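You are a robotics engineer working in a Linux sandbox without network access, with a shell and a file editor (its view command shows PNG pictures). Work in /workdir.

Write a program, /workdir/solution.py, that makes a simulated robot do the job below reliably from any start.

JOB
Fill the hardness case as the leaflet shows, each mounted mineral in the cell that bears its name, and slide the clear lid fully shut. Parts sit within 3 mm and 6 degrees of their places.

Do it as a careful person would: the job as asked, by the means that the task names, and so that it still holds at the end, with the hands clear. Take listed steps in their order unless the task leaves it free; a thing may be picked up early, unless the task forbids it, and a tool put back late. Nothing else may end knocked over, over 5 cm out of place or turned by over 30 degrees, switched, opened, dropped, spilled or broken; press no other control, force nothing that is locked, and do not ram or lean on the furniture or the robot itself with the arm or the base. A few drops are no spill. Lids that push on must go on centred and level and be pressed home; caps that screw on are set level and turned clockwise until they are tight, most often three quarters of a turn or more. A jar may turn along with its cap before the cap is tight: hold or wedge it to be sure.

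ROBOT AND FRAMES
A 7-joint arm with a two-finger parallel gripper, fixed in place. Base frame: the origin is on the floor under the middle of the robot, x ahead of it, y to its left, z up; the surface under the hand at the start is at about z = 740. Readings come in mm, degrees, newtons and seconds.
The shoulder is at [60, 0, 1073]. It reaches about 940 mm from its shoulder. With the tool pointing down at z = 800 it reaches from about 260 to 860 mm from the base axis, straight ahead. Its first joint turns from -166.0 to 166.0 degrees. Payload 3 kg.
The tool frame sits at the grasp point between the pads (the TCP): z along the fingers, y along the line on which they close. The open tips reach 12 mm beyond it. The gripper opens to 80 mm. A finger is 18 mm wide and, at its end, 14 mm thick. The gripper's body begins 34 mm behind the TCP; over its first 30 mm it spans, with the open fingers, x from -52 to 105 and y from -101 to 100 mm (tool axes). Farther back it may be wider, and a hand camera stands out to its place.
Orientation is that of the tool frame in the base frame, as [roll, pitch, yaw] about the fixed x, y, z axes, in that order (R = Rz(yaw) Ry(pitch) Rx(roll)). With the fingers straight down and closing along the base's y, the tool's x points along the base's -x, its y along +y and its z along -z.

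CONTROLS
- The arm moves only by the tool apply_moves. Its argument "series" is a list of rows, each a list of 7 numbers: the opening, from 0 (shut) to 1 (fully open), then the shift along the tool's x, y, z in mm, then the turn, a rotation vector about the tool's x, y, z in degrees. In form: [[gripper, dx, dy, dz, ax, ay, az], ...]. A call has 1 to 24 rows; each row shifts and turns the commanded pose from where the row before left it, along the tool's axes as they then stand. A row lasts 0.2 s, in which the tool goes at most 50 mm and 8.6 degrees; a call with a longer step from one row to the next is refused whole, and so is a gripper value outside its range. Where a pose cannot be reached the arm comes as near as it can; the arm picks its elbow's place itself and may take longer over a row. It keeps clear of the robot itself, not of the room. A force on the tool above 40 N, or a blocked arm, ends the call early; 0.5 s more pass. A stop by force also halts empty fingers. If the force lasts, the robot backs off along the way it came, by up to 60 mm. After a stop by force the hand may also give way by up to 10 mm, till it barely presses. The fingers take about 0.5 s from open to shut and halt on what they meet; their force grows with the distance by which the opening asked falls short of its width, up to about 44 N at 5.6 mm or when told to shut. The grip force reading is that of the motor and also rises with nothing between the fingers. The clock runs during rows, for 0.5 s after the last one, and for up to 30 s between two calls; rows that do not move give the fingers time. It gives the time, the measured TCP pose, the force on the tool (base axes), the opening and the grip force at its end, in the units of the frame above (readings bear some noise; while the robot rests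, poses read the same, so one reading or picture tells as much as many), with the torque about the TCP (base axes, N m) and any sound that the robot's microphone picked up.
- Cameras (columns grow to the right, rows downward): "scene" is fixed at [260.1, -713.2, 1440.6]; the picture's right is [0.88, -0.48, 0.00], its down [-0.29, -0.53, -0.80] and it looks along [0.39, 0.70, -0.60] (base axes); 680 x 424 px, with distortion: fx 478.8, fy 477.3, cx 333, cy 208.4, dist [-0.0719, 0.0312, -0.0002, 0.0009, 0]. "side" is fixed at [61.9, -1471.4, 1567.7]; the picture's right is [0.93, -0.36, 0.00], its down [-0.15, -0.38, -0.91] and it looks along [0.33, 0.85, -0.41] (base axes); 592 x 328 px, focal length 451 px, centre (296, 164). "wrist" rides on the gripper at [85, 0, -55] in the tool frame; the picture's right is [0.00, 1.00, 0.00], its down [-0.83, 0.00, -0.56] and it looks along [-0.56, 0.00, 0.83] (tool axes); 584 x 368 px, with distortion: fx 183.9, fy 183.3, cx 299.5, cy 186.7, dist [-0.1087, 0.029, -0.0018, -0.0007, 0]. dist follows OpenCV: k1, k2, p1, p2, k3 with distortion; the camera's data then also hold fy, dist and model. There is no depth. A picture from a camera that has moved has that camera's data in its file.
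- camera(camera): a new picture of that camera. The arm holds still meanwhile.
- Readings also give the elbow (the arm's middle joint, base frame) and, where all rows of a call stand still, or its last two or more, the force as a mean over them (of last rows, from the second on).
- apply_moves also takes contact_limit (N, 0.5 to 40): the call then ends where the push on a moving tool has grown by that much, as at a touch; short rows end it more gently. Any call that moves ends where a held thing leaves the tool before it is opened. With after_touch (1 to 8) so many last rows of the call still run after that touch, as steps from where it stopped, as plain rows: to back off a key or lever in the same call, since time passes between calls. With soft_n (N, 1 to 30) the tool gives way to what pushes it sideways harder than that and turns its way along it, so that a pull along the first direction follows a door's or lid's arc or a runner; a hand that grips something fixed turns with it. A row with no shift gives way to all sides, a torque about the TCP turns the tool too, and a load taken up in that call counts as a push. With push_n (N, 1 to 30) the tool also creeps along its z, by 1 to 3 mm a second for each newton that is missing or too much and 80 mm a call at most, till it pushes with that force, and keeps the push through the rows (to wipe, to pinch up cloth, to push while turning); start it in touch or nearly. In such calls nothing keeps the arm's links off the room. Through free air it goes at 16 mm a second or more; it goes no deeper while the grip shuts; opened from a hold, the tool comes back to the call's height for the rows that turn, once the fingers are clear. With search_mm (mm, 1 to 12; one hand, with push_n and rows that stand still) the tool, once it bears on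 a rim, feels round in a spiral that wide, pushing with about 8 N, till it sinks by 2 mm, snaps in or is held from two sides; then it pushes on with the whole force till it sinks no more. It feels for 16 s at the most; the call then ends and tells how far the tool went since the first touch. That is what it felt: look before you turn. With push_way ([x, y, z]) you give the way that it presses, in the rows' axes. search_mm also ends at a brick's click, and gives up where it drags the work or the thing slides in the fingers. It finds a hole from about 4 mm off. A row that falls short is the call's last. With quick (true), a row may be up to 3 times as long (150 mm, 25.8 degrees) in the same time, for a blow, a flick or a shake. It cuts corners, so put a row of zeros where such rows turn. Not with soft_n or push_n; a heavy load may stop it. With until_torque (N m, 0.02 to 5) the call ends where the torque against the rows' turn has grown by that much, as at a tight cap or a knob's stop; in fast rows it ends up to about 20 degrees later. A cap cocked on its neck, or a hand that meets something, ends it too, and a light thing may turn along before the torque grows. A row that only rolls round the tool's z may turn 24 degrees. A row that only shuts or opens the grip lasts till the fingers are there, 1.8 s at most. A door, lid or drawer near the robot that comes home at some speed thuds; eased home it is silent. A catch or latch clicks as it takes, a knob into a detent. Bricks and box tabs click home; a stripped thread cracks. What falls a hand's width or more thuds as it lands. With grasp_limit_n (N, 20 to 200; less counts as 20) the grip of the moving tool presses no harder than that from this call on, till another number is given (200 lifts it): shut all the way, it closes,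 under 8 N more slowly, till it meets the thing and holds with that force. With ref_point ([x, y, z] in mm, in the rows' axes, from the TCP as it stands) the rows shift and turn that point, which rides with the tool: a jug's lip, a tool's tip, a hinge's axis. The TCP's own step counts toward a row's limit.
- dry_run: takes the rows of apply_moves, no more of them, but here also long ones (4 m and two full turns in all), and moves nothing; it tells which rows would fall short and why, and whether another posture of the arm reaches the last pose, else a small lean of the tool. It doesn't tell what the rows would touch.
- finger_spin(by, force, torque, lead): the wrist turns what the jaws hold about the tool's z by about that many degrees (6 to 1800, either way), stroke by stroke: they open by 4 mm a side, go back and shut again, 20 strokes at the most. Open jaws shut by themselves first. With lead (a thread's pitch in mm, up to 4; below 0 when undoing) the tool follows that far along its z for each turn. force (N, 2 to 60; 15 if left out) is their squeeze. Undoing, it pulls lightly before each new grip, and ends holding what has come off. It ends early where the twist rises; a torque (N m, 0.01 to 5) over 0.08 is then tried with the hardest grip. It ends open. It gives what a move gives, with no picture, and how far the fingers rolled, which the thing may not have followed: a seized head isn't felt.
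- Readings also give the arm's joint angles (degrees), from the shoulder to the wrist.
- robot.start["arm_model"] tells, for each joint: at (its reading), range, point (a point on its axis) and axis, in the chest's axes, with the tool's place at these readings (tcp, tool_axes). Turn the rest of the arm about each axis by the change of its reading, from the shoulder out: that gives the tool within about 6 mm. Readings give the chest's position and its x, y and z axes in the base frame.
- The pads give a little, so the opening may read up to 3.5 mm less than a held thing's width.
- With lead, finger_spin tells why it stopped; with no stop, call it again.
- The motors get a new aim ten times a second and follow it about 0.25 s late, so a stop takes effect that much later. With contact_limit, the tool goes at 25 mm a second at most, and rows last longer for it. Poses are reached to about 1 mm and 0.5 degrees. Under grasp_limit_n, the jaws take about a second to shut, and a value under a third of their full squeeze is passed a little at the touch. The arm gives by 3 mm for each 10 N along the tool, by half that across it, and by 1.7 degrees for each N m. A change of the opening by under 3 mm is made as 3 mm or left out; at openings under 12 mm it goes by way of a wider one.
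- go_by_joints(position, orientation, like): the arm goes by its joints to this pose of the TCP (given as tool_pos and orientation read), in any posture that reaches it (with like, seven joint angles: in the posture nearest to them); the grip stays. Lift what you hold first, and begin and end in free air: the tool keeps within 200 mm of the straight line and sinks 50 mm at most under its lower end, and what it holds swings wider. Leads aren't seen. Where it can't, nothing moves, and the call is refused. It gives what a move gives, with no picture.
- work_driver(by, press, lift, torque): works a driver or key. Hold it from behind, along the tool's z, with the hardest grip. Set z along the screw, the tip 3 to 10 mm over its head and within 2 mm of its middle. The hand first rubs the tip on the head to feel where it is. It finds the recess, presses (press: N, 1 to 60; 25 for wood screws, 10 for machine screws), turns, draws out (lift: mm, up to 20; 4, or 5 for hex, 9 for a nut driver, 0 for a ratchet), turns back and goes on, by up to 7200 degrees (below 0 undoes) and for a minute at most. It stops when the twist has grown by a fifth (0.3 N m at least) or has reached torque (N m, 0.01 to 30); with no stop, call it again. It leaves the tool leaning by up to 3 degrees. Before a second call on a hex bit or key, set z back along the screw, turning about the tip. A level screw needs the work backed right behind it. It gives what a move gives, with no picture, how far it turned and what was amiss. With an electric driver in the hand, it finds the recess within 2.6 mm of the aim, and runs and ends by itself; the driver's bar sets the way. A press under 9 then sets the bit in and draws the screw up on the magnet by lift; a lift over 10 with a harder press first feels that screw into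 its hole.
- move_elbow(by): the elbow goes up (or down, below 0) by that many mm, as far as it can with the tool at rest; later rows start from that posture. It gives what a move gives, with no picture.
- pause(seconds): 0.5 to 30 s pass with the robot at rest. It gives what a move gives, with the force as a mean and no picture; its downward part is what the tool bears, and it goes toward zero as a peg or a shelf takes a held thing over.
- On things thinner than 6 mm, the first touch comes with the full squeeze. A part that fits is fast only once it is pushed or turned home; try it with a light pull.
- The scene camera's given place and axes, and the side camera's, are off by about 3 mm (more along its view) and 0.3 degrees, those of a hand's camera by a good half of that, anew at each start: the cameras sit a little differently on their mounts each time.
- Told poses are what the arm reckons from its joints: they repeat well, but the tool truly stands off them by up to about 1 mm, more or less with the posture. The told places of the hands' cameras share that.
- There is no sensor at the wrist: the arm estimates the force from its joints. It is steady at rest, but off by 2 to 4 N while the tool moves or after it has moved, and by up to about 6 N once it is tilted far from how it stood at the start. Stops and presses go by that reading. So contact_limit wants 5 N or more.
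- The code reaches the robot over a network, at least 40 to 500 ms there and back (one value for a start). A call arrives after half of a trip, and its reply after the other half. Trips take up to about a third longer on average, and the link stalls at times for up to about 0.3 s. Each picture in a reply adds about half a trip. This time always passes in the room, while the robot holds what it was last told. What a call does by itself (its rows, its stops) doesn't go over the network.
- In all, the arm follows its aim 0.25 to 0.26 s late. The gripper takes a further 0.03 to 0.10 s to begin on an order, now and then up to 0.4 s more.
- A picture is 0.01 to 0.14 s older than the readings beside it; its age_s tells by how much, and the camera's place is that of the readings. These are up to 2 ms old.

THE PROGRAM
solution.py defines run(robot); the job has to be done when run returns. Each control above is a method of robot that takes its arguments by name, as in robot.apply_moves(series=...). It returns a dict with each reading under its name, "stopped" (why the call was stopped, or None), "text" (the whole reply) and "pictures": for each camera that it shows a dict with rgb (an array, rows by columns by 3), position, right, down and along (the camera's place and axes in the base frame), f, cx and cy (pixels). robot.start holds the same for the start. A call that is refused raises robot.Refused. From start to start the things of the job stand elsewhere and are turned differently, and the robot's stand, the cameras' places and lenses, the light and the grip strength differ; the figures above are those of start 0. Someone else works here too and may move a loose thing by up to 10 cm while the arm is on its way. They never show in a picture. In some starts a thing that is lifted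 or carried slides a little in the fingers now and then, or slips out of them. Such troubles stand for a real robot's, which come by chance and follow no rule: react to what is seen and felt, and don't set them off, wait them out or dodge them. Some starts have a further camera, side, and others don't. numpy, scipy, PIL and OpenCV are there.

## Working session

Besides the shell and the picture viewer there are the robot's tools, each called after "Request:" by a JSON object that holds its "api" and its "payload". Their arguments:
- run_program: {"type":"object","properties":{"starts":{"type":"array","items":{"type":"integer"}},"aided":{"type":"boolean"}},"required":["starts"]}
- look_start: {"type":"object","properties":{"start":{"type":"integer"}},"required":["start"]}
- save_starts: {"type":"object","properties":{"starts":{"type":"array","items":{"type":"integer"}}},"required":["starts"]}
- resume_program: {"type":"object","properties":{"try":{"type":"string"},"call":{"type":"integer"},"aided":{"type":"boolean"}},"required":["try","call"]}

Start 0 reads:
time: 0.0
tool_pos: [338.1, 347.1, 1084.3]
orientation: [-179.9, -0.1, -179.9]
contact_force: [0.0, 0.0, 0.0]
ft_torque: [0.0, 0.0, 0.0]
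opening: 80.2
gripper_force: 0.0
joint angles: [51.1, -18.2, 0.2, 136.2, 0.1, 62.1, 51.2]
elbow: [46.9, -16.0, 1399.0]
chest position: [0.0, -0.0, 1073.0]
chest axes: [[1.0, 0.0, 0.0], [0.0, 1.0, 0.0], [0.0, 0.0, 1.0]]
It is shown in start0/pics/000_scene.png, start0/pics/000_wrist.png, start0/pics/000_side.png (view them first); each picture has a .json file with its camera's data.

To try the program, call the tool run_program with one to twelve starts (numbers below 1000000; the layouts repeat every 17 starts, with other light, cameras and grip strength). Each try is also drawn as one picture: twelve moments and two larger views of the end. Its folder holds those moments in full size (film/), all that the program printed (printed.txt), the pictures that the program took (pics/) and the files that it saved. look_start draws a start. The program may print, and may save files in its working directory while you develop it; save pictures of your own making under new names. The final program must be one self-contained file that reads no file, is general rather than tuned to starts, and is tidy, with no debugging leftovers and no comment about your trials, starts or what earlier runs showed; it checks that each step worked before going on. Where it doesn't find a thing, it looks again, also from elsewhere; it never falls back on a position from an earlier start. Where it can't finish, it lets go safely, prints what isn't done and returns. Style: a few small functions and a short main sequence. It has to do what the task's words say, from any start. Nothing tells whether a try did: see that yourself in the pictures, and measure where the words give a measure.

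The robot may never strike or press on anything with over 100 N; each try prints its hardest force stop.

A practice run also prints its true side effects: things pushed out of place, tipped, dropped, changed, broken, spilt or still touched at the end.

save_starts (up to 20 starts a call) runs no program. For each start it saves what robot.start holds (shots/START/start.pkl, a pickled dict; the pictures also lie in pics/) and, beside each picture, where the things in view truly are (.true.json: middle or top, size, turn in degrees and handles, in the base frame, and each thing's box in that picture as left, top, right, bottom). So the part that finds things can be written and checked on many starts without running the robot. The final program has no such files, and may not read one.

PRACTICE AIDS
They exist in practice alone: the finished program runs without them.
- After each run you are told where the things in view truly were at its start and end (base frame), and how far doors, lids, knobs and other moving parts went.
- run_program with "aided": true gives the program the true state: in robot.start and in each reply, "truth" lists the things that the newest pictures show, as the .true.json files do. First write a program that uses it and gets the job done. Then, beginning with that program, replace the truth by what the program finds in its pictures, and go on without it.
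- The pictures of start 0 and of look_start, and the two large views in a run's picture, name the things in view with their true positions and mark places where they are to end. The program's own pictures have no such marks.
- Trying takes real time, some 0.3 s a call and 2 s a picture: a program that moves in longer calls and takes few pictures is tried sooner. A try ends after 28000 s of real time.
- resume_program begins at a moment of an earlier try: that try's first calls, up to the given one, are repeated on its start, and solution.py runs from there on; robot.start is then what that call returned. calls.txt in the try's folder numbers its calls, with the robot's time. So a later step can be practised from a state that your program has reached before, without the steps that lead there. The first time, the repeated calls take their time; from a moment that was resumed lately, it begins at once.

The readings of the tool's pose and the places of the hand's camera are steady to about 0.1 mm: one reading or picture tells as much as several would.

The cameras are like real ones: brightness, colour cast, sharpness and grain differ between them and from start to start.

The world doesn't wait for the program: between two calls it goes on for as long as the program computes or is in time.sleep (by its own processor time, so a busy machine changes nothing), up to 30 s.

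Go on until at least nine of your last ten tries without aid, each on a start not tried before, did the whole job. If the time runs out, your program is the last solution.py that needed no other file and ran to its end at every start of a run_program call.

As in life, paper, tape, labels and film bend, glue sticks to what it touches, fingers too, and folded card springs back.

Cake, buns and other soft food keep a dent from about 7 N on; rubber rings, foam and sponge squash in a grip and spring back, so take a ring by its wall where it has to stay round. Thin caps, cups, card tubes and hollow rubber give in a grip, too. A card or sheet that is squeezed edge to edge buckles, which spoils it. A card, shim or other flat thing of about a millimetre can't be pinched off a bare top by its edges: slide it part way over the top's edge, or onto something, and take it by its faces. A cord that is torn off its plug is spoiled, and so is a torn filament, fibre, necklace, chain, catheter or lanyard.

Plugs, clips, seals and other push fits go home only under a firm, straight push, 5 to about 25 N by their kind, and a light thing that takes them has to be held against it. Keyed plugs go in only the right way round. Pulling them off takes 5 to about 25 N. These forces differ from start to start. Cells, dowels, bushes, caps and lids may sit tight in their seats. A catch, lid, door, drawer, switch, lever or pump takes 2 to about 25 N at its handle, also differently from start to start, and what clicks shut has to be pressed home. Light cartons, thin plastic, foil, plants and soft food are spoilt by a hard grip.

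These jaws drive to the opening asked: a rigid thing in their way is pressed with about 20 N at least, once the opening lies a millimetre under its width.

```bash
cd /workdir; ls -laR . | head -50; cat start0/pics/*.json
```

```text
.:
total 16
drwxr-xr-x  4 agent agent 4096 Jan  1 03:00 .
drwxr-xr-x 22 root  root  4096 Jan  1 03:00 ..
drwxr-xr-x  2 agent agent 4096 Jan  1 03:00 pics
drwxr-xr-x  3 agent agent 4096 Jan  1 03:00 start0

./pics:
total 8
drwxr-xr-x 2 agent agent 4096 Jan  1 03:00 .
drwxr-xr-x 4 agent agent 4096 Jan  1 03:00 ..

./start0:
total 12
drwxr-xr-x 3 agent agent 4096 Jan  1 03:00 .
drwxr-xr-x 4 agent agent 4096 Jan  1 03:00 ..
drwxr-xr-x 2 agent agent 4096 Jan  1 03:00 pics

./start0/pics:
total 880
drwxr-xr-x 2 agent agent   4096 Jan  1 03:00 .
drwxr-xr-x 3 agent agent   4096 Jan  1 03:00 ..
-rw-r--r-- 1 agent agent    275 Jan  1  1970 000_scene.json
-rw-r--r-- 1 agent agent 338898 Jan  1  1970 000_scene.png
-rw-r--r-- 1 agent agent    194 Jan  1  1970 000_side.json
-rw-r--r-- 1 agent agent 304784 Jan  1  1970 000_side.png
-rw-r--r-- 1 agent agent    273 Jan  1  1970 000_wrist.json
-rw-r--r-- 1 agent agent 232124 Jan  1  1970 000_wrist.png
{"position": [260.1, -713.2, 1440.6], "right": [0.8758, -0.4828, 0.0], "down": [-0.291, -0.5279, -0.7979], "along": [0.3852, 0.6987, -0.6028], "f": 478.8, "cx": 333.0, "cy": 208.4, "fy": 477.3, "dist": [-0.0719, 0.0312, -0.0002, 0.0009, 0], "model": "radial", "age_s": 0.082}{"position": [61.9, -1471.4, 1567.7], "right": [0.9321, -0.3622, 0.0], "down": [-0.147, -0.3785, -0.9139], "along": [0.331, 0.8518, -0.406], "f": 450.6, "cx": 296.0, "cy": 164.0, "age_s": 0.103}{"position": [253.6, 347.5, 1139.0], "right": [-0.0009, 1.0, -0.0007], "down": [0.828, 0.0011, 0.5606], "along": [0.5606, -0.0001, -0.8281], "f": 183.9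, "cx": 299.5, "cy": 186.7, "fy": 183.3, "dist": [-0.1087, 0.029, -0.0018, -0.0007, 0], "model": "radial", "age_s": 0.096}
```

View /workdir/start0/pics/000_scene.png

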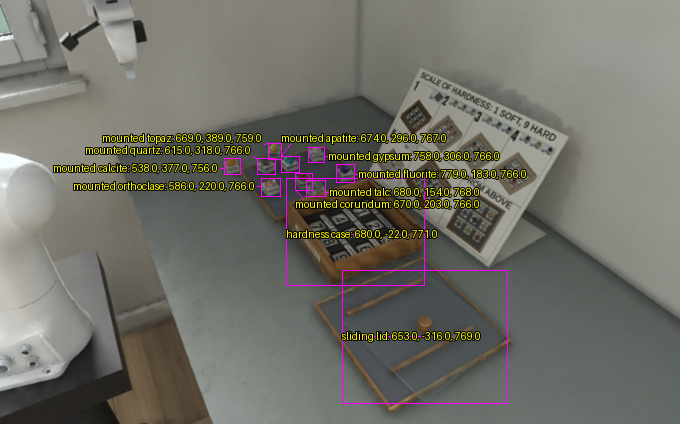

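View /workdir/start0/pics/000_wrist.png

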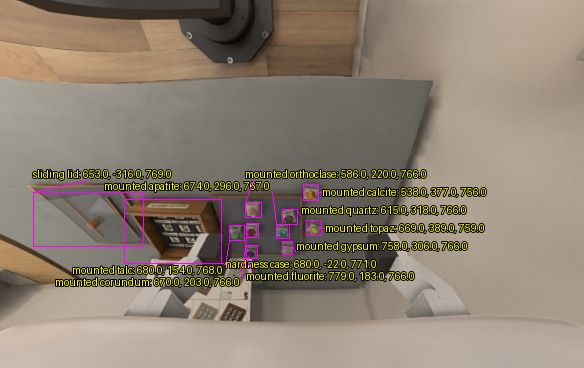

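View /workdir/start0/pics/000_side.png

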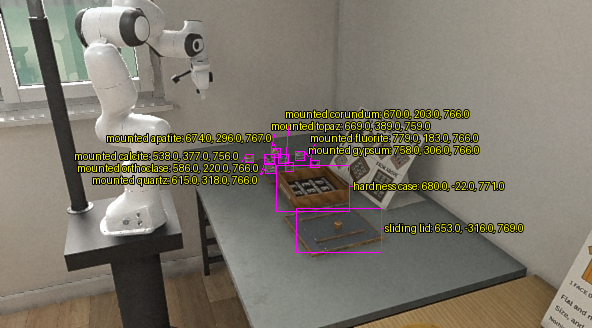

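Request:
{"api": "save_starts", "payload": {"starts": [0,1,2,3,4,5,6,7,8,9,10,11,12,13,14,15,16]}}

```text
shots/0: start.pkl, pics/000_scene.true.json, pics/000_wrist.true.json, pics/000_side.true.json
shots/1: start.pkl, pics/000_scene.true.json, pics/000_wrist.true.json, pics/000_side.true.json
shots/2: start.pkl, pics/000_scene.true.json, pics/000_wrist.true.json, pics/000_side.true.json
shots/3: start.pkl, pics/000_scene.true.json, pics/000_wrist.true.json, pics/000_side.true.json
shots/4: start.pkl, pics/000_scene.true.json, pics/000_wrist.true.json, pics/000_side.true.json
shots/5: start.pkl, pics/000_scene.true.json, pics/000_wrist.true.json, pics/000_side.true.json
shots/6: start.pkl, pics/000_scene.true.json, pics/000_wrist.true.json, pics/000_side.true.json
shots/7: start.pkl, pics/000_scene.true.json, pics/000_wrist.true.json, pics/000_side.true.json
shots/8: start.pkl, pics/000_scene.true.json, pics/000_wrist.true.json, pics/000_side.true.json
shots/9: start.pkl, pics/000_scene.true.json, pics/000_wrist.true.json, pics/000_side.true.json
shots/10: start.pkl, pics/000_scene.true.json, pics/000_wrist.true.json, pics/000_side.true.json
shots/11: start.pkl, pics/000_scene.true.json, pics/000_wrist.true.json, pics/000_side.true.json
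shots/12: start.pkl, pics/000_scene.true.json, pics/000_wrist.true.json, pics/000_side.true.json
shots/13: start.pkl, pics/000_scene.true.json, pics/000_wrist.true.json, pics/000_side.true.json
shots/14: start.pkl, pics/000_scene.true.json, pics/000_wrist.true.json, pics/000_side.true.json
shots/15: start.pkl, pics/000_scene.true.json, pics/000_wrist.true.json, pics/000_side.true.json
shots/16: start.pkl, pics/000_scene.true.json, pics/000_wrist.true.json, pics/000_side.true.json
```

```bash
cd /workdir; ls -R shots | head -40; ls pics | head; nproc; free -g; python3 -c "import cv2, scipy, numpy, PIL; print(cv2.__version__, scipy.__version__, numpy.__version__, PIL.__version__)"; python3 --version; pip list 2>/dev/null
```

```text
shots:
0
1
10
11
12
13
14
15
16
2
3
4
5
6
7
8
9

shots/0:
pics
start.pkl

shots/0/pics:
000_scene.json
000_scene.png
000_scene.true.json
000_side.json
000_side.png
000_side.true.json
000_wrist.json
000_wrist.png
000_wrist.true.json

shots/1:
pics
start.pkl

shots/1/pics:
000_scene.json
2
               total        used        free      shared  buff/cache   available
Mem:               3           0           3           0           0           3
Swap:              0           0           0
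4.12.0 1.16.1 2.3.5 12.3.0
Python 3.13.15
```

```bash
cd /workdir; cat shots/0/pics/000_scene.true.json; echo; python3 -c "
import pickle
d=pickle.load(open('shots/0/start.pkl','rb'))
for k,v in d.items():
    if k=='pictures':
        for c,p in v.items(): print(c,{a:(b if a!='rgb' else b.shape) for a,b in p.items()})
    else: print(k,v)
"; python3 -c "
import importlib
for m in ['torch','sklearn','matplotlib','numba','skimage','jax','tensorflow','mujoco']:
    try: importlib.import_module(m); print(m,'ok')
    except Exception as e: print(m,'no')
"; which gcc g++ cc clang; fc-list | head; find / -name "*.ttf" 2>/dev/null | head
```

```text
{"time_s": 0.0, "things": [{"name": "hardness case", "centre": [680.0, -22.0, 771.0], "size": [218.0, 218.0, 63.0], "yaw": -91.0, "tilt": 0, "foot_top_z": [740.0, 803.0], "box": [286, 178, 424, 285]}, {"name": "mounted talc", "centre": [680.0, 154.0, 768.0], "size": [34.0, 34.0, 38.0], "yaw": -86.0, "tilt": 0, "foot_top_z": [749.0, 787.0], "box": [306, 180, 325, 196]}, {"name": "mounted gypsum", "centre": [758.0, 306.0, 766.0], "size": [34.0, 34.0, 34.0], "yaw": -97.0, "tilt": 0, "foot_top_z": [749.0, 783.0], "box": [308, 147, 324, 162]}, {"name": "mounted calcite", "centre": [538.0, 377.0, 756.0], "size": [34.0, 34.0, 33.0], "yaw": 171.0, "tilt": 0, "foot_top_z": [740.0, 773.0], "box": [224, 158, 240, 174]}, {"name": "mounted fluorite", "centre": [779.0, 183.0, 766.0], "size": [34.0, 34.0, 35.0], "yaw": -10.0, "tilt": 0, "foot_top_z": [749.0, 784.0], "box": [336, 164, 354, 182]}, {"name": "mounted apatite", "centre": [674.0, 296.0, 767.0], "size": [34.0, 34.0, 35.0], "yaw": -179.0, "tilt": 0, "foot_top_z": [749.0, 784.0], "box": [281, 156, 299, 172]}, {"name": "mounted orthoclase", "centre": [586.0, 220.0, 766.0], "size": [34.0,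 34.0, 33.0], "yaw": 2.0, "tilt": 0, "foot_top_z": [749.0, 782.0], "box": [261, 178, 280, 196]}, {"name": "mounted quartz", "centre": [615.0, 318.0, 766.0], "size": [34.0, 34.0, 34.0], "yaw": -166.0, "tilt": 0, "foot_top_z": [749.0, 783.0], "box": [257, 158, 275, 174]}, {"name": "mounted topaz", "centre": [669.0, 389.0, 759.0], "size": [34.0, 34.0, 37.0], "yaw": 60.0, "tilt": 0, "foot_top_z": [740.0, 777.0], "box": [268, 143, 281, 159]}, {"name": "mounted corundum", "centre": [670.0, 203.0, 766.0], "size": [34.0, 34.0, 35.0], "yaw": 83.0, "tilt": 0, "foot_top_z": [749.0, 784.0], "box": [295, 173, 312, 190]}, {"name": "sliding lid", "centre": [653.0, -316.0, 769.0], "size": [208.0, 207.0, 24.0], "yaw": 9.0, "tilt": 0, "foot_top_z": [757.0, 781.0], "box": [342, 270, 507, 403]}]}
stopped None
text time: 0.0
tool_pos: [338.1, 347.1, 1084.3]
orientation: [-179.9, -0.1, -179.9]
contact_force: [0.0, 0.0, 0.0]
ft_torque: [0.0, 0.0, 0.0]
opening: 80.2
gripper_force: 0.0
joint angles: [51.1, -18.2, 0.2, 136.2, 0.1, 62.1, 51.2]
elbow: [46.9, -16.0, 1399.0]
chest position: [0.0, -0.0, 1073.0]
chest axes: [[1.0, 0.0, 0.0], [0.0, 1.0, 0.0], [0.0, 0.0, 1.0]]
time 0.0
tool_pos [338.1, 347.1, 1084.3]
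orientation [-179.9, -0.1, -179.9]
contact_force [0.0, 0.0, 0.0]
ft_torque [0.0, 0.0, 0.0]
opening 80.2
gripper_force 0.0
joint angles [51.1, -18.2, 0.2, 136.2, 0.1, 62.1, 51.2]
elbow [46.9, -16.0, 1399.0]
chest position [0.0, -0.0, 1073.0]
chest axes [[1.0, 0.0, 0.0], [0.0, 1.0, 0.0], [0.0, 0.0, 1.0]]
scene {'position': array([ 260.1, -713.2, 1440.6]), 'right': array([ 0.8758, -0.4828,  0.    ]), 'down': array([-0.291 , -0.5279, -0.7979]), 'along': array([ 0.3852,  0.6987, -0.6028]), 'f': 478.8, 'cx': 333.0, 'cy': 208.4, 'fy': 477.3, 'dist': array([-0.0719,  0.0312, -0.0002,  0.0009,  0.    ]), 'model': 'radial', 'age_s': 0.082, 'rgb': (424, 680, 3)}
wrist {'position': array([ 253.6,  347.5, 1139. ]), 'right': array([-9.e-04,  1.e+00, -7.e-04]), 'down': array([0.828 , 0.0011, 0.5606]), 'along': array([ 5.606e-01, -1.000e-04, -8.281e-01]), 'f': 183.9, 'cx': 299.5, 'cy': 186.7, 'fy': 183.3, 'dist': array([-0.1087,  0.029 , -0.0018, -0.0007,  0.    ]), 'model': 'radial', 'age_s': 0.096, 'rgb': (368, 584, 3)}
side {'position': array([   61.9, -1471.4,  1567.7]), 'right': array([ 0.9321, -0.3622,  0.    ]), 'down': array([-0.147 , -0.3785, -0.9139]), 'along': array([ 0.331 ,  0.8518, -0.406 ]), 'f': 450.6, 'cx': 296.0, 'cy': 164.0, 'age_s': 0.103, 'rgb': (328, 592, 3)}
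arm_model {'at': [51.06, -18.21, 0.22, 136.24, 0.06, 62.08, 51.17], 'range': [[-164.0, 164.0], [-99.0, 99.0], [-164.0, 164.0], [6.0, 174.0], [-164.0, 164.0], [-33.0, 179.0], [-209.0, 119.0]], 'point': [[60.0, 0.0, 0.0], [60.0, 0.0, 0.0], [-2.1, -76.8, 300.2], [46.9, -15.7, 326.0], [283.3, 278.9, 218.3], [283.3, 278.9, 218.3], [338.3, 347.4, 111.2]], 'axis': [[0.0, 0.0, 1.0], [-0.7778, 0.6285, 0.0], [-0.1964, -0.2431, 0.9499], [-0.7802, 0.6256, -0.0012], [0.5527, 0.6883, -0.4699], [-0.7799, 0.6259, -0.0003], [-0.0009, -0.0017, -1.0]], 'slides': [False, False, False, False, False, False, False], 'tcp': [338.2, 347.2, 11.2], 'tool_axes': [[-1.0, -0.0014, 0.0009], [-0.0014, 1.0, -0.0017], [-0.0009, -0.0017, -1.0]]}
torch no
sklearn no
matplotlib no
numba no
skimage no
jax no
tensorflow no
mujoco ok
which: no g++ in (/usr/local/sbin:/usr/local/bin:/usr/sbin:/usr/bin:/sbin:/bin)
which: no cc in (/usr/local/sbin:/usr/local/bin:/usr/sbin:/usr/bin:/sbin:/bin)
which: no clang in (/usr/local/sbin:/usr/local/bin:/usr/sbin:/usr/bin:/sbin:/bin)
bash: fc-list: command not found
```

```bash
cd /workdir; mkdir -p w; python3 -c "
import cv2, numpy as np
ims=[cv2.imread(f'shots/{i}/pics/000_scene.png') for i in range(17)]
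print([im.shape for im in ims])
for k in range(3):
    sub=ims[k*6:(k+1)*6]
    sub=[cv2.resize(s,(680,424)) for s in sub]
    while len(sub)<6: sub.append(np.zeros_like(sub[0]))
    cv2.imwrite(f'w/scenes{k}.png',np.vstack([np.hstack(sub[0:2]),np.hstack(sub[2:4]),np.hstack(sub[4:6])]))
"
```

```text
[(424, 680, 3), (424, 680, 3), (424, 680, 3), (424, 680, 3), (424, 680, 3), (424, 680, 3), (424, 680, 3), (424, 680, 3), (424, 680, 3), (424, 680, 3), (424, 680, 3), (424, 680, 3), (424, 680, 3), (424, 680, 3), (424, 680, 3), (424, 680, 3), (424, 680, 3)]
```

View /workdir/w/scenes0.png

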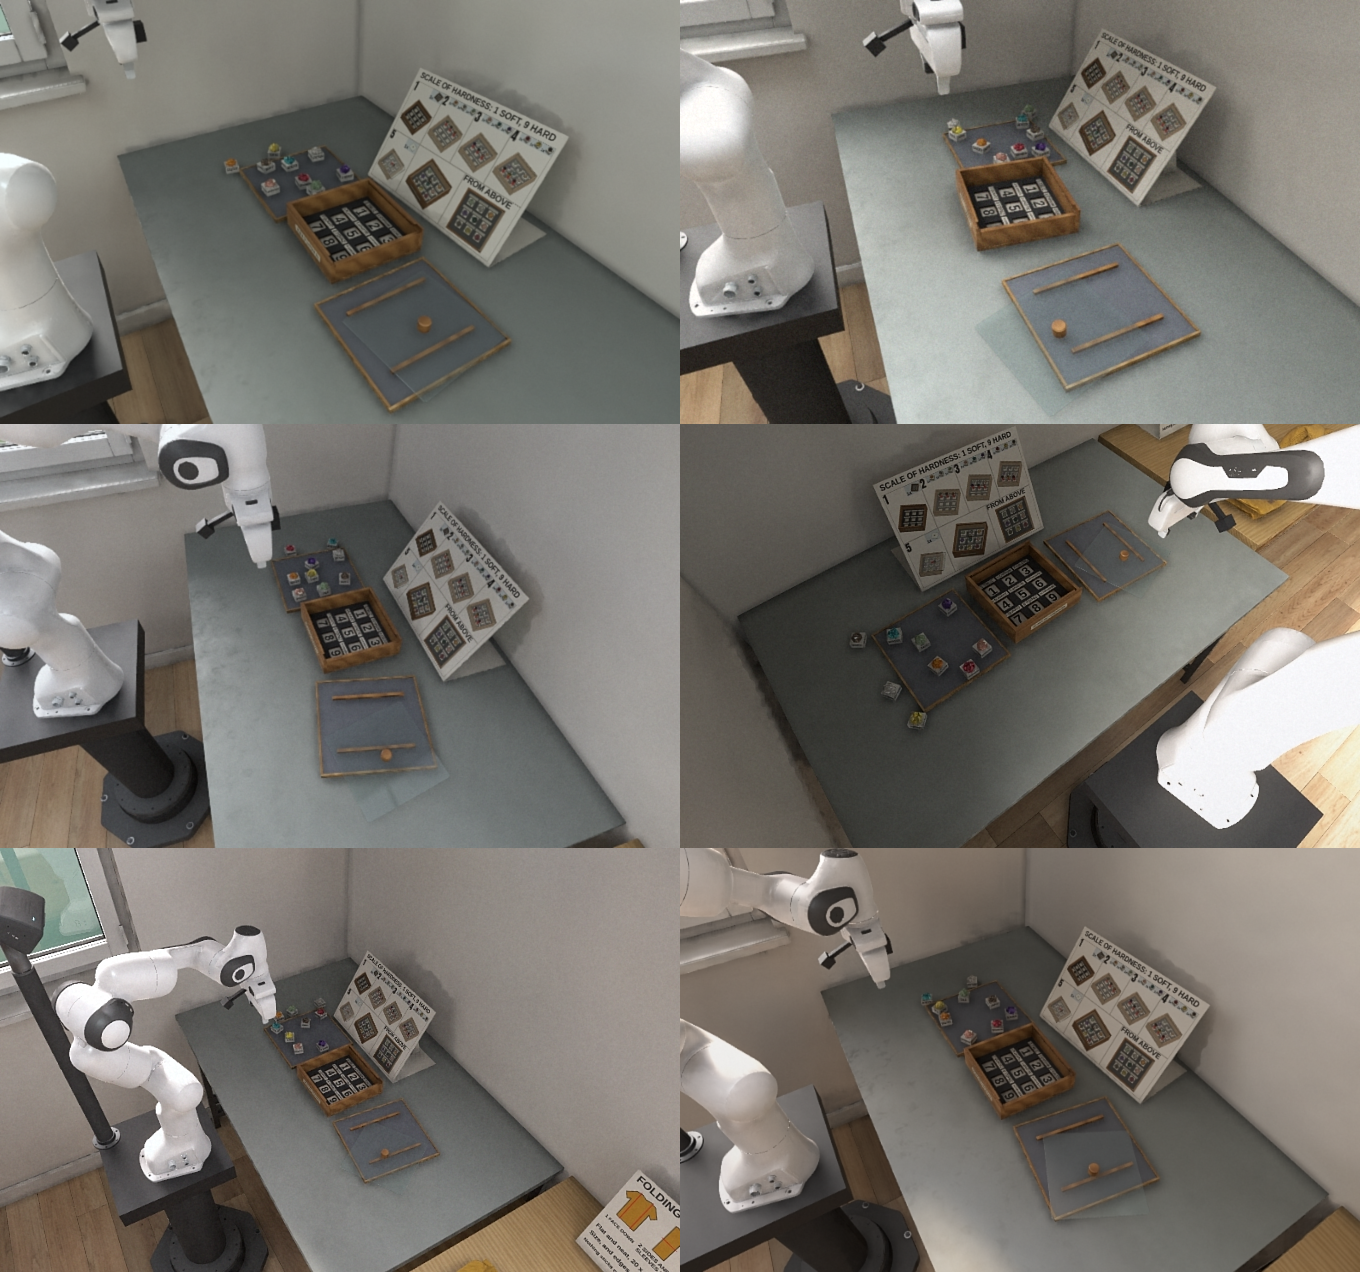

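View /workdir/w/scenes1.png

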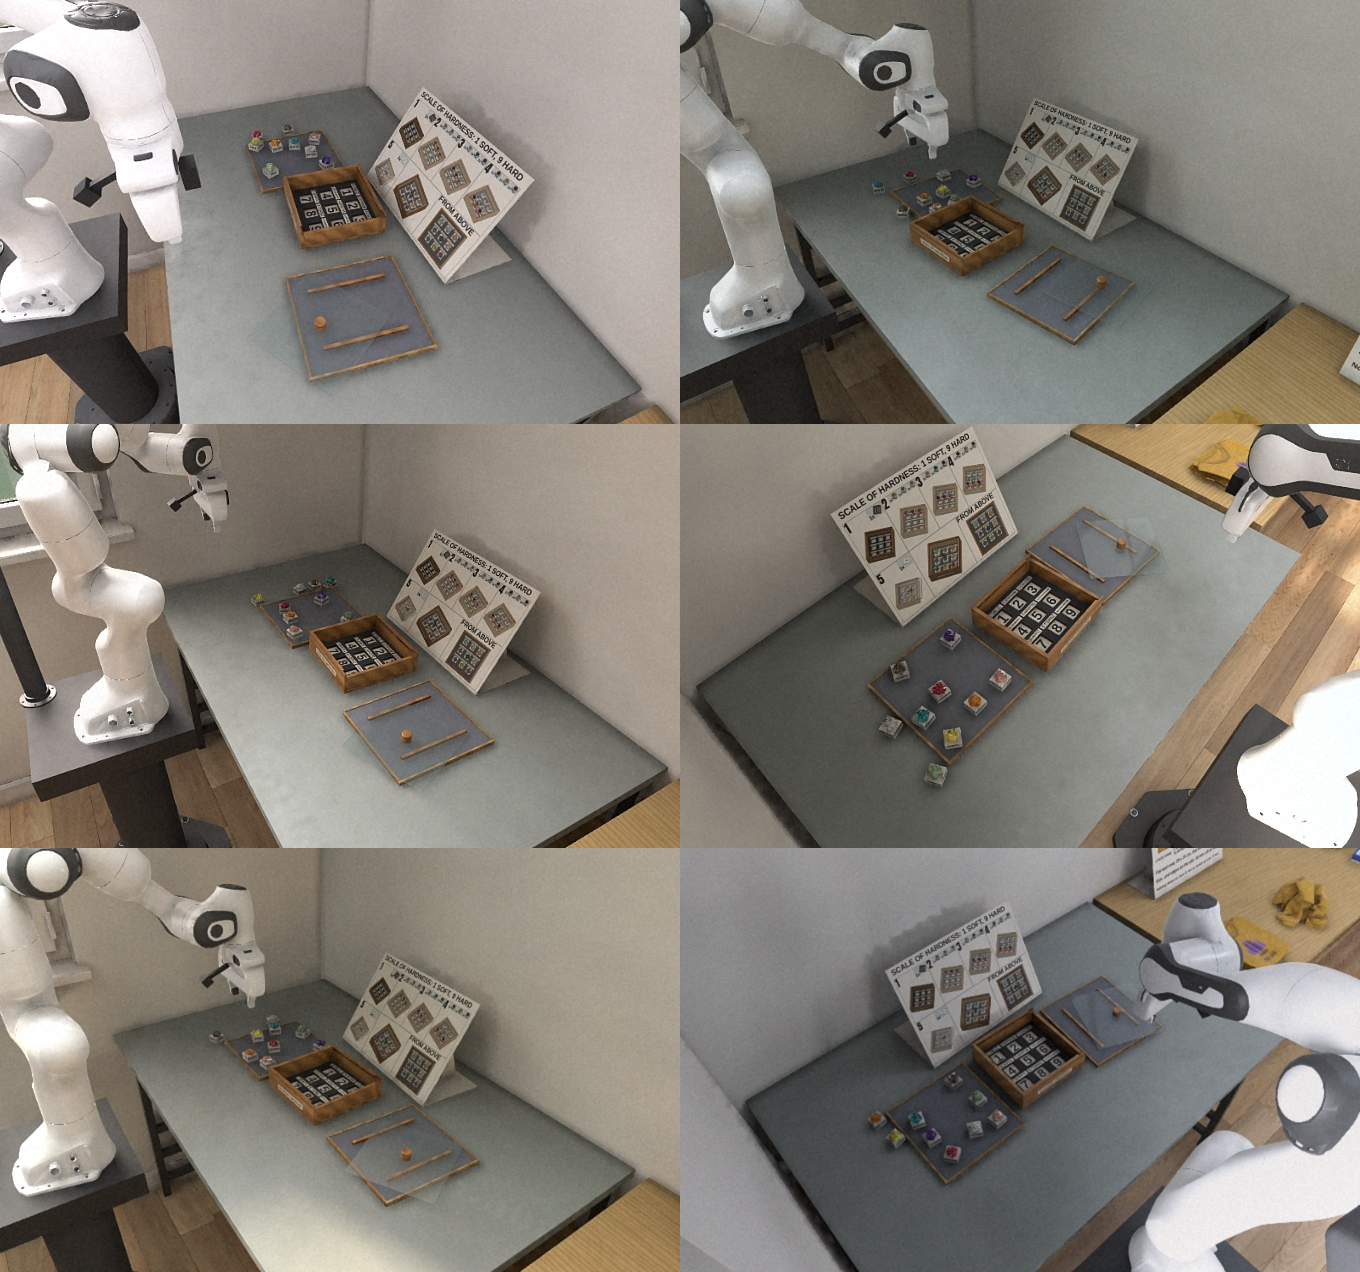

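View /workdir/w/scenes2.png

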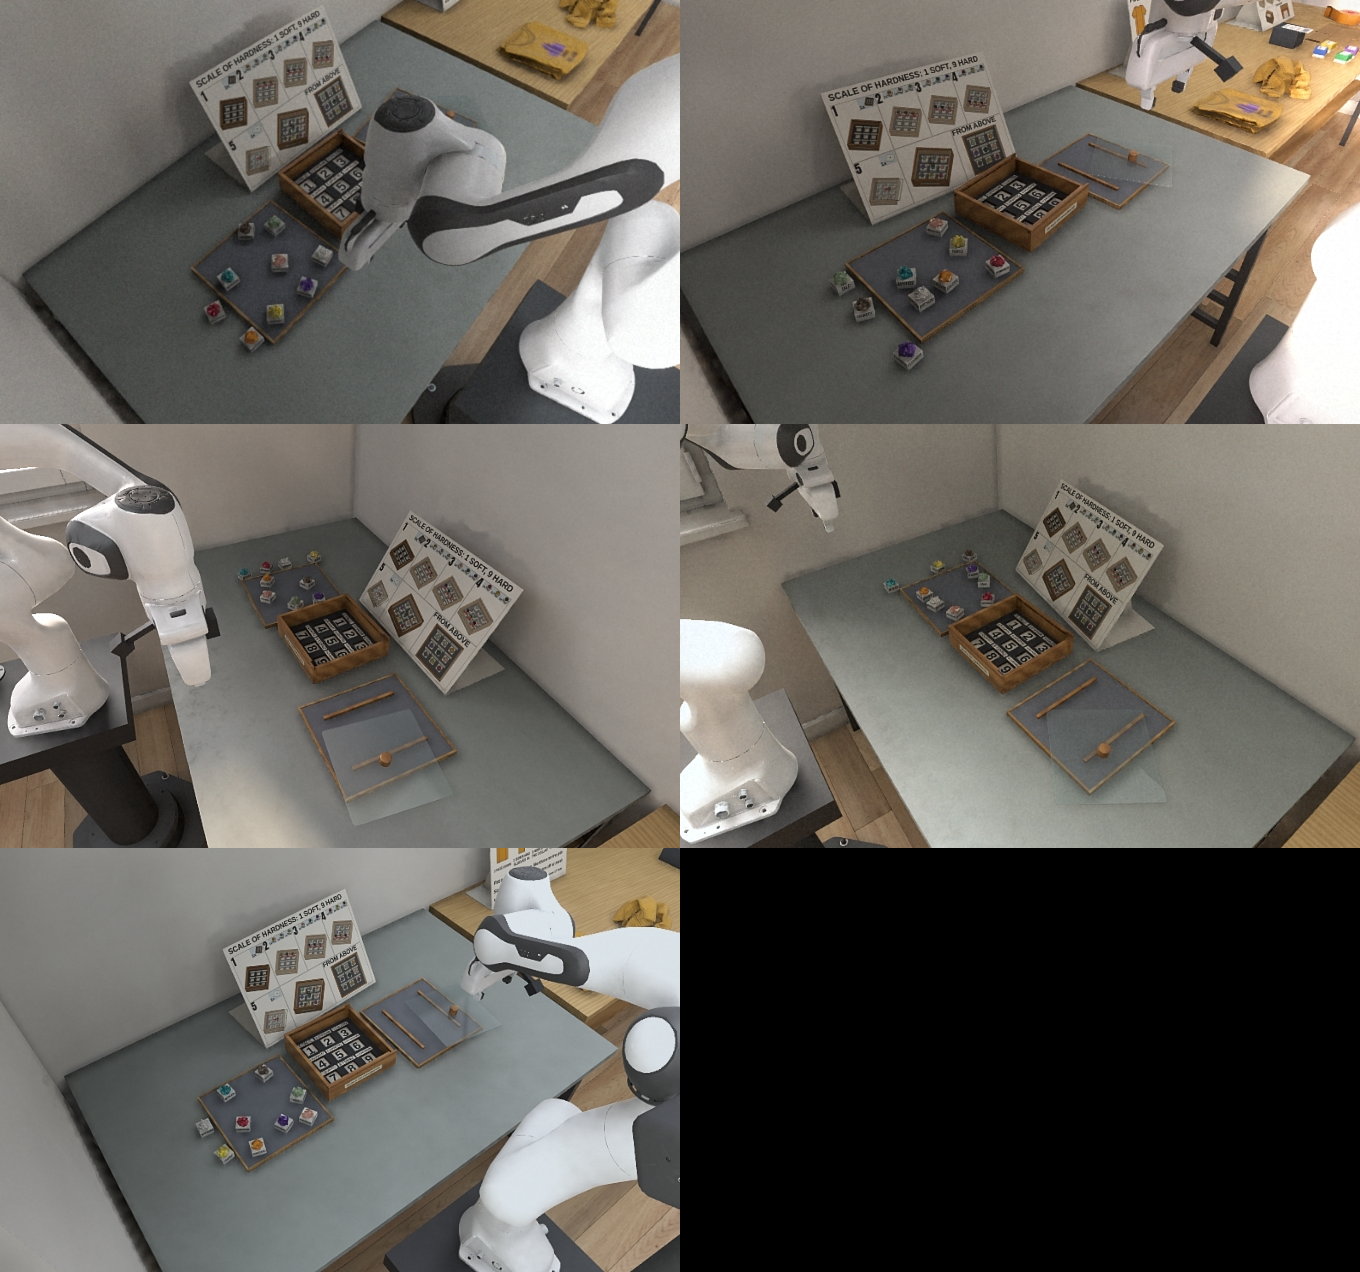

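```bash
cd /workdir; python3 -c "
import json,pickle,glob
for i in range(17):
    th={}
    for f in glob.glob(f'shots/{i}/pics/*.true.json'):
        for t in json.load(open(f))['things']: th[t['name']]=t
    d=pickle.load(open(f'shots/{i}/start.pkl','rb'))
    print(i,d['tool_pos'],d['orientation'],d['chest position'],list(d['pictures']), d['pictures']['scene']['position'], d['pictures']['wrist']['f'])
    for n in ['hardness case','sliding lid']:
        t=th.get(n); print('   ',n,t['centre'],t['size'],t['yaw'],t['foot_top_z'])
    print('    ',[(n[8:11],int(t['centre'][0]),int(t['centre'][1]),int(t['foot_top_z'][0]),int(t['size'][2]),int(t['yaw'])) for n,t in th.items() if n.startswith('mounted')], [n for n in th if not n.startswith('mounted') and n not in ('hardness case','sliding lid')])
"
```

```text
0 [338.1, 347.1, 1084.3] [-179.9, -0.1, -179.9] [0.0, -0.0, 1073.0] ['scene', 'wrist', 'side'] [ 260.1 -713.2 1440.6] 183.9
    hardness case [680.0, -22.0, 771.0] [218.0, 218.0, 63.0] -91.0 [740.0, 803.0]
    sliding lid [653.0, -316.0, 769.0] [208.0, 207.0, 24.0] 9.0 [757.0, 781.0]
     [('tal', 680, 154, 749, 38, -86), ('gyp', 758, 306, 749, 34, -97), ('cal', 538, 377, 740, 33, 171), ('flu', 779, 183, 749, 35, -10), ('apa', 674, 296, 749, 35, -179), ('ort', 586, 220, 749, 33, 2), ('qua', 615, 318, 749, 34, -166), ('top', 669, 389, 740, 37, 60), ('cor', 670, 203, 749, 35, 83)] []
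1 [410.6, 6.1, 1087.5] [-180.0, -0.1, -179.9] [-0.1, 0.0, 1073.1] ['scene', 'wrist', 'side'] [ 240.2 -781.8 1422.4] 183.9
    hardness case [562.0, 19.0, 771.0] [218.0, 218.0, 63.0] -95.0 [740.0, 803.0]
    sliding lid [502.0, -333.0, 769.0] [208.0, 207.0, 24.0] 14.0 [742.0, 796.0]
     [('tal', 772, 431, 740, 38, 119), ('gyp', 541, 427, 740, 34, 83), ('cal', 574, 281, 749, 33, -145), ('flu', 708, 204, 749, 35, -81), ('apa', 724, 369, 749, 35, -105), ('ort', 598, 195, 749, 33, 85), ('qua', 732, 295, 749, 34, -79), ('top', 534, 368, 749, 37, -67), ('cor', 656, 224, 749, 35, -92)] []
2 [536.9, -29.8, 1098.7] [180.0, 0.0, -180.0] [0.1, 0.2, 1073.1] ['scene', 'wrist', 'side'] [ 491.4 -725.1 1613.3] 183.9
    hardness case [751.0, -28.0, 771.0] [218.0, 218.0, 63.0] -88.0 [740.0, 803.0]
    sliding lid [713.0, -408.0, 767.0] [208.0, 207.0, 24.0] 10.0 [742.0, 792.0]
     [('tal', 730, 154, 749, 38, -86), ('gyp', 825, 304, 749, 34, -97), ('cal', 652, 230, 749, 33, -88), ('flu', 726, 284, 749, 35, -63), ('apa', 828, 380, 740, 35, -122), ('ort', 652, 154, 749, 33, -84), ('qua', 808, 184, 749, 34, -108), ('top', 710, 226, 749, 37, 6), ('cor', 675, 385, 740, 35, 93)] []
3 [419.4, -243.6, 1020.4] [180.0, 0.0, -180.0] [0.0, 0.1, 1073.0] ['scene', 'wrist', 'side'] [  86.4  466.  1673. ] 183.9
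    hardness case [629.0, 17.0, 771.0] [218.0, 218.0, 63.0] -90.0 [740.0, 803.0]
    sliding lid [551.0, -285.0, 769.0] [208.0, 207.0, 24.0] 109.0 [757.0, 781.0]
     [('tal', 658, 315, 749, 38, 89), ('gyp', 591, 439, 740, 34, 33), ('cal', 576, 317, 749, 33, -75), ('flu', 708, 204, 749, 35, -81), ('apa', 715, 359, 749, 35, 153), ('ort', 552, 204, 749, 33, -84), ('qua', 767, 437, 740, 34, 54), ('top', 492, 428, 740, 37, -46), ('cor', 523, 262, 749, 35, -179)] ['lid board']
4 [392.4, 119.1, 1091.6] [-179.9, 0.0, -180.0] [0.1, 0.2, 1072.9] ['scene', 'wrist', 'side'] [  -21.  -1097.8  2143.1] 183.9
    hardness case [614.0, 6.0, 771.0] [218.0, 218.0, 63.0] -89.0 [740.0, 803.0]
    sliding lid [581.0, -335.0, 769.0] [208.0, 207.0, 24.0] 33.0 [757.0, 781.0]
     [('tal', 640, 438, 740, 38, -72), ('gyp', 764, 429, 740, 34, -87), ('cal', 579, 434, 740, 33, 178), ('flu', 647, 192, 749, 35, -90), ('apa', 542, 368, 749, 35, -160), ('ort', 562, 224, 749, 33, -17), ('qua', 653, 339, 749, 34, -35), ('top', 562, 296, 749, 37, -115), ('cor', 729, 357, 749, 35, -166)] ['mineral board']
5 [407.9, 208.2, 1028.4] [-180.0, 0.0, -180.0] [0.1, -0.0, 1073.1] ['scene', 'wrist', 'side'] [ 293.3 -664.7 1626.5] 183.9
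    hardness case [667.0, -37.0, 771.0] [218.0, 218.0, 63.0] -91.0 [740.0, 803.0]
    sliding lid [662.0, -378.0, 769.0] [208.0, 207.0, 24.0] 153.0 [757.0, 781.0]
     [('tal', 674, 319, 749, 38, -33), ('gyp', 734, 388, 740, 34, 66), ('cal', 578, 251, 749, 33, 79), ('flu', 764, 173, 749, 35, -108), ('apa', 568, 378, 740, 35, -114), ('ort', 606, 144, 749, 33, 31), ('qua', 741, 250, 749, 34, -4), ('top', 583, 306, 749, 37, 21), ('cor', 700, 145, 749, 35, 155)] ['mineral board']
6 [361.0, -246.5, 1091.7] [-180.0, 0.0, -180.0] [-0.0, 0.0, 1072.9] ['scene', 'wrist', 'side'] [ 436.3 -731.9 1503.2] 183.9
    hardness case [710.0, 19.0, 771.0] [218.0, 218.0, 63.0] -94.0 [740.0, 803.0]
    sliding lid [565.0, -310.0, 769.0] [208.0, 207.0, 24.0] 125.0 [757.0, 781.0]
     [('tal', 592, 228, 749, 38, -160), ('gyp', 733, 280, 749, 34, -11), ('cal', 638, 347, 749, 33, 95), ('flu', 758, 204, 749, 35, -81), ('apa', 697, 338, 749, 35, 74), ('ort', 766, 343, 749, 33, -117), ('qua', 701, 436, 740, 34, -92), ('top', 580, 374, 749, 37, 42), ('cor', 596, 433, 740, 35, -98)] []
7 [466.6, -42.3, 1040.1] [180.0, 0.1, -179.9] [0.0, -0.2, 1073.2] ['scene', 'wrist', 'side'] [  -82.1 -1110.6  1573.2] 183.9
    hardness case [559.0, -80.0, 771.0] [218.0, 218.0, 63.0] -84.0 [740.0, 803.0]
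    sliding lid [695.0, -448.0, 769.0] [208.0, 207.0, 24.0] -165.0 [757.0, 781.0]
     [('tal', 631, 94, 749, 38, 37), ('gyp', 696, 266, 749, 34, -179), ('cal', 566, 166, 749, 33, -88), ('flu', 749, 170, 749, 35, -83), ('apa', 494, 333, 740, 35, 71), ('ort', 566, 90, 749, 33, -84), ('qua', 487, 151, 740, 34, -128), ('top', 637, 171, 749, 37, -173), ('cor', 608, 337, 740, 35, 94)] ['mineral board']
8 [379.7, 301.5, 1061.5] [180.0, 0.0, 180.0] [0.0, -0.1, 1072.8] ['scene', 'wrist', 'side'] [   25.4 -1081.8  1638.6] 183.9
    hardness case [648.0, -80.0, 771.0] [218.0, 218.0, 63.0] -92.0 [740.0, 803.0]
    sliding lid [572.0, -406.0, 769.0] [208.0, 207.0, 24.0] -156.0 [757.0, 781.0]
     [('tal', 701, 92, 749, 38, -142), ('gyp', 656, 335, 740, 34, 11), ('cal', 552, 180, 749, 33, -88), ('flu', 684, 233, 749, 35, -159), ('apa', 766, 328, 740, 35, 109), ('ort', 530, 102, 749, 33, 99), ('qua', 711, 338, 740, 34, -179), ('top', 508, 336, 740, 37, -85), ('cor', 558, 236, 749, 35, 157)] ['mineral board']
9 [372.1, -200.6, 1082.8] [180.0, 0.0, -180.0] [-0.0, -0.2, 1073.0] ['scene', 'wrist', 'side'] [ 253.8  550.  1645.2] 183.9
    hardness case [661.0, 15.0, 771.0] [218.0, 218.0, 63.0] -86.0 [740.0, 803.0]
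    sliding lid [643.0, -304.0, 769.0] [208.0, 207.0, 24.0] 138.0 [757.0, 781.0]
     [('tal', 554, 437, 740, 38, -63), ('gyp', 695, 432, 740, 34, -162), ('cal', 602, 280, 749, 33, -88), ('flu', 758, 204, 749, 35, -81), ('apa', 657, 375, 749, 35, 99), ('ort', 602, 204, 749, 33, -84), ('qua', 777, 336, 749, 34, 153), ('top', 581, 365, 749, 37, 53), ('cor', 677, 311, 749, 35, -7)] []
10 [535.0, 90.3, 994.4] [-179.8, 0.0, 179.8] [0.0, 0.0, 1073.1] ['scene', 'wrist', 'side'] [   21.4 -1097.3  1587.5] 183.9
    hardness case [673.0, -87.0, 771.0] [218.0, 218.0, 63.0] -88.0 [740.0, 803.0]
    sliding lid [670.0, -428.0, 769.0] [208.0, 207.0, 24.0] 28.0 [757.0, 781.0]
     [('tal', 778, 202, 749, 38, 116), ('gyp', 744, 339, 740, 34, -97), ('cal', 575, 167, 749, 33, -90), ('flu', 778, 96, 749, 35, 11), ('apa', 714, 270, 749, 35, 71), ('ort', 600, 103, 749, 33, -85), ('qua', 542, 338, 740, 34, -73), ('top', 646, 260, 749, 37, -108), ('cor', 658, 173, 749, 35, -21)] ['mineral board']
11 [385.1, -295.2, 1064.3] [-180.0, 0.0, 180.0] [0.1, -0.0, 1072.9] ['scene', 'wrist', 'side'] [  -3.5  483.1 1931.6] 183.9
    hardness case [646.0, -135.0, 771.0] [218.0, 218.0, 63.0] -92.0 [740.0, 803.0]
    sliding lid [595.0, -438.0, 769.0] [208.0, 207.0, 24.0] 158.0 [757.0, 781.0]
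     [('tal', 630, 54, 749, 38, -86), ('gyp', 566, 115, 749, 34, 62), ('cal', 755, 284, 740, 33, 7), ('flu', 617, 210, 749, 35, -94), ('apa', 682, 209, 749, 35, 72), ('ort', 552, 54, 749, 33, -84), ('qua', 717, 66, 749, 34, 95), ('top', 680, 277, 740, 37, -170), ('cor', 548, 199, 749, 35, -51)] ['lid board']
12 [409.7, 146.2, 996.0] [-180.0, 0.0, -180.0] [0.1, 0.0, 1072.9] ['scene', 'wrist', 'side'] [ 213.6  507.1 1651.3] 183.9
    hardness case [655.0, -39.0, 771.0] [218.0, 218.0, 63.0] -95.0 [740.0, 803.0]
    sliding lid [579.0, -410.0, 769.0] [208.0, 207.0, 24.0] -43.0 [742.0, 795.0]
     [('tal', 692, 156, 749, 38, -1), ('gyp', 556, 144, 749, 34, 101), ('cal', 539, 377, 740, 33, 178), ('flu', 530, 222, 749, 35, 22), ('apa', 671, 319, 749, 35, -97), ('ort', 615, 218, 749, 33, 43), ('qua', 731, 210, 749, 34, -137), ('top', 538, 309, 749, 37, -134), ('cor', 640, 387, 740, 35, 71)] ['mineral board']
13 [433.4, -94.3, 1095.1] [180.0, 0.0, 179.9] [0.0, -0.1, 1072.9] ['scene', 'wrist', 'side'] [  92.3  593.3 1405.6] 183.9
    hardness case [700.0, -37.0, 771.0] [218.0, 218.0, 63.0] -83.0 [740.0, 803.0]
    sliding lid [631.0, -382.0, 769.0] [208.0, 207.0, 24.0] 30.0 [757.0, 781.0]
     [('tal', 764, 385, 740, 38, 89), ('gyp', 619, 302, 749, 34, 179), ('cal', 623, 243, 749, 33, 99), ('flu', 541, 387, 740, 35, -172), ('apa', 682, 292, 749, 35, 53), ('ort', 763, 157, 749, 33, 26), ('qua', 678, 388, 740, 34, 157), ('top', 682, 164, 749, 37, -44), ('cor', 585, 146, 749, 35, -10)] []
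14 [342.0, -292.4, 1024.6] [-180.0, 0.0, 179.9] [-0.0, 0.0, 1073.0] ['scene', 'wrist', 'side'] [ 348.6 -841.  1525.4] 183.9
    hardness case [694.0, -78.0, 771.0] [218.0, 218.0, 63.0] -86.0 [740.0, 803.0]
    sliding lid [638.0, -462.0, 768.0] [208.0, 207.0, 24.0] -97.0 [745.0, 791.0]
     [('tal', 661, 102, 749, 38, 123), ('gyp', 710, 336, 740, 34, 7), ('cal', 622, 251, 749, 33, 53), ('flu', 732, 95, 749, 35, 73), ('apa', 569, 329, 740, 35, 105), ('ort', 598, 171, 749, 33, 135), ('qua', 733, 189, 749, 34, -154), ('top', 816, 332, 740, 37, 109), ('cor', 647, 338, 740, 35, -37)] ['lid board']
15 [394.8, 396.9, 1029.2] [-180.0, 0.0, -179.9] [0.0, -0.0, 1072.9] ['scene', 'wrist', 'side'] [ 191.9 -672.3 1526.7] 183.9
    hardness case [669.0, 14.0, 771.0] [218.0, 218.0, 63.0] -87.0 [740.0, 803.0]
    sliding lid [632.0, -354.0, 768.0] [208.0, 207.0, 24.0] -124.0 [742.0, 794.0]
     [('tal', 763, 279, 749, 38, 56), ('gyp', 595, 264, 749, 34, 16), ('cal', 592, 322, 749, 33, -175), ('flu', 762, 339, 749, 35, 67), ('apa', 537, 431, 740, 35, -91), ('ort', 620, 199, 749, 33, -68), ('qua', 808, 433, 740, 34, 15), ('top', 697, 436, 740, 37, -77), ('cor', 722, 195, 749, 35, -40)] ['mineral board']
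16 [404.0, -261.1, 1072.3] [180.0, 0.0, -179.9] [0.2, 0.1, 1073.1] ['scene', 'wrist', 'side'] [-101.3  537.8 1879.7] 183.9
    hardness case [660.0, -29.0, 771.0] [218.0, 218.0, 63.0] -92.0 [740.0, 803.0]
    sliding lid [588.0, -387.0, 768.0] [208.0, 207.0, 24.0] -6.0 [745.0, 791.0]
     [('tal', 605, 143, 749, 38, -141), ('gyp', 665, 381, 740, 34, -5), ('cal', 536, 305, 749, 33, 74), ('flu', 555, 218, 749, 35, -65), ('apa', 722, 288, 749, 35, 96), ('ort', 537, 158, 749, 33, 30), ('qua', 719, 176, 749, 34, -78), ('top', 571, 378, 740, 37, 100), ('cor', 612, 300, 749, 35, -34)] ['lid board']
```

```bash
cd /workdir; cat > w/lib.py <<'E'
import numpy as np, cv2, pickle, json, glob
from scipy.spatial.transform import Rotation as Rot
def K_of(p): return np.array([[p['f'],0,p['cx']],[0,p.get('fy',p['f']),p['cy']],[0,0,1.]])
def D_of(p): return np.array(p.get('dist',[0,0,0,0,0]),float)
def Rc(p):
    M=np.array([p['right'],p['down'],p['along']],float)
    u,s,vt=np.linalg.svd(M); return u@vt
def proj(p,P):
    P=np.asarray(P,float); q=(P-np.array(p['position']))@Rc(p).T
    x=q[...,0]/q[...,2]; y=q[...,1]/q[...,2]
    k1,k2,p1,p2,k3=D_of(p); r2=x*x+y*y; g=1+r2*(k1+r2*(k2+r2*k3))
    xd=x*g+2*p1*x*y+p2*(r2+2*x*x); yd=y*g+p1*(r2+2*y*y)+2*p2*x*y
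    return np.stack([p['f']*xd+p['cx'],p.get('fy',p['f'])*yd+p['cy']],-1)
def ray(p,uv):
    uv=np.asarray(uv,float).reshape(-1,1,2)
    n=cv2.undistortPointsIter(uv,K_of(p),D_of(p),None,None,(3,50,1e-9)).reshape(-1,2)
    d=np.c_[n,np.ones(len(n))]@Rc(p); return d/np.linalg.norm(d,axis=1,keepdims=True)
def onz(p,uv,z):
    d=ray(p,uv); o=np.array(p['position']); return o+d*((z-o[2])/d[:,2])[:,None]
def tri(obs):
    A=np.zeros((3,3));b=np.zeros(3)
    for p,uv in obs:
        d=ray(p,uv)[0]; M=np.eye(3)-np.outer(d,d); A+=M; b+=M@np.array(p['position'])
    return np.linalg.solve(A,b)
def start(i): return pickle.load(open(f'/workdir/shots/{i}/start.pkl','rb'))
def truth(i):
    th={}
    for f in glob.glob(f'/workdir/shots/{i}/pics/*.true.json'):
        for t in json.load(open(f))['things']: th[t['name']]=t
    return th
def load(png):
    p=json.load(open(png[:-4]+'.json')); p['rgb']=cv2.imread(png)[...,::-1].copy(); return p
def save(n,rgb): cv2.imwrite(n,np.ascontiguousarray(np.clip(rgb,0,255).astype(np.uint8)[...,::-1]) if rgb.ndim==3 else np.clip(rgb,0,255).astype(np.uint8))
def up(im,k): return cv2.resize(im,None,fx=k,fy=k,interpolation=cv2.INTER_CUBIC)
def plane(p,o,ex,ey,w,h,res):
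    u,v=np.meshgrid(np.arange(0,w,res),np.arange(0,h,res))
    P=np.array(o,float)+u[...,None]*np.array(ex,float)+v[...,None]*np.array(ey,float)
    uv=proj(p,P).astype(np.float32)
    return cv2.remap(p['rgb'],uv[...,0],uv[...,1],cv2.INTER_CUBIC)
E
cd w; python3 -c "
from lib import *
d=start(0); s=d['pictures']['scene']
print(onz(s,[[489,266],[369,175],[545,232]],740))
d=start(13); s=d['pictures']['scene']
print(onz(s,[[192,225],[340,168]],740))
save('a.png',up(s['rgb'][40:260,120:500],4))
"
```

```text
[[ 898.04869959 -236.66067407  740.        ]
 [ 864.01303514  182.67564881  740.        ]
 [1091.88368379 -216.29783135  740.        ]]
[[ 897.61577019  249.36206719  740.        ]
 [ 835.19990675 -155.40140885  740.        ]]
```

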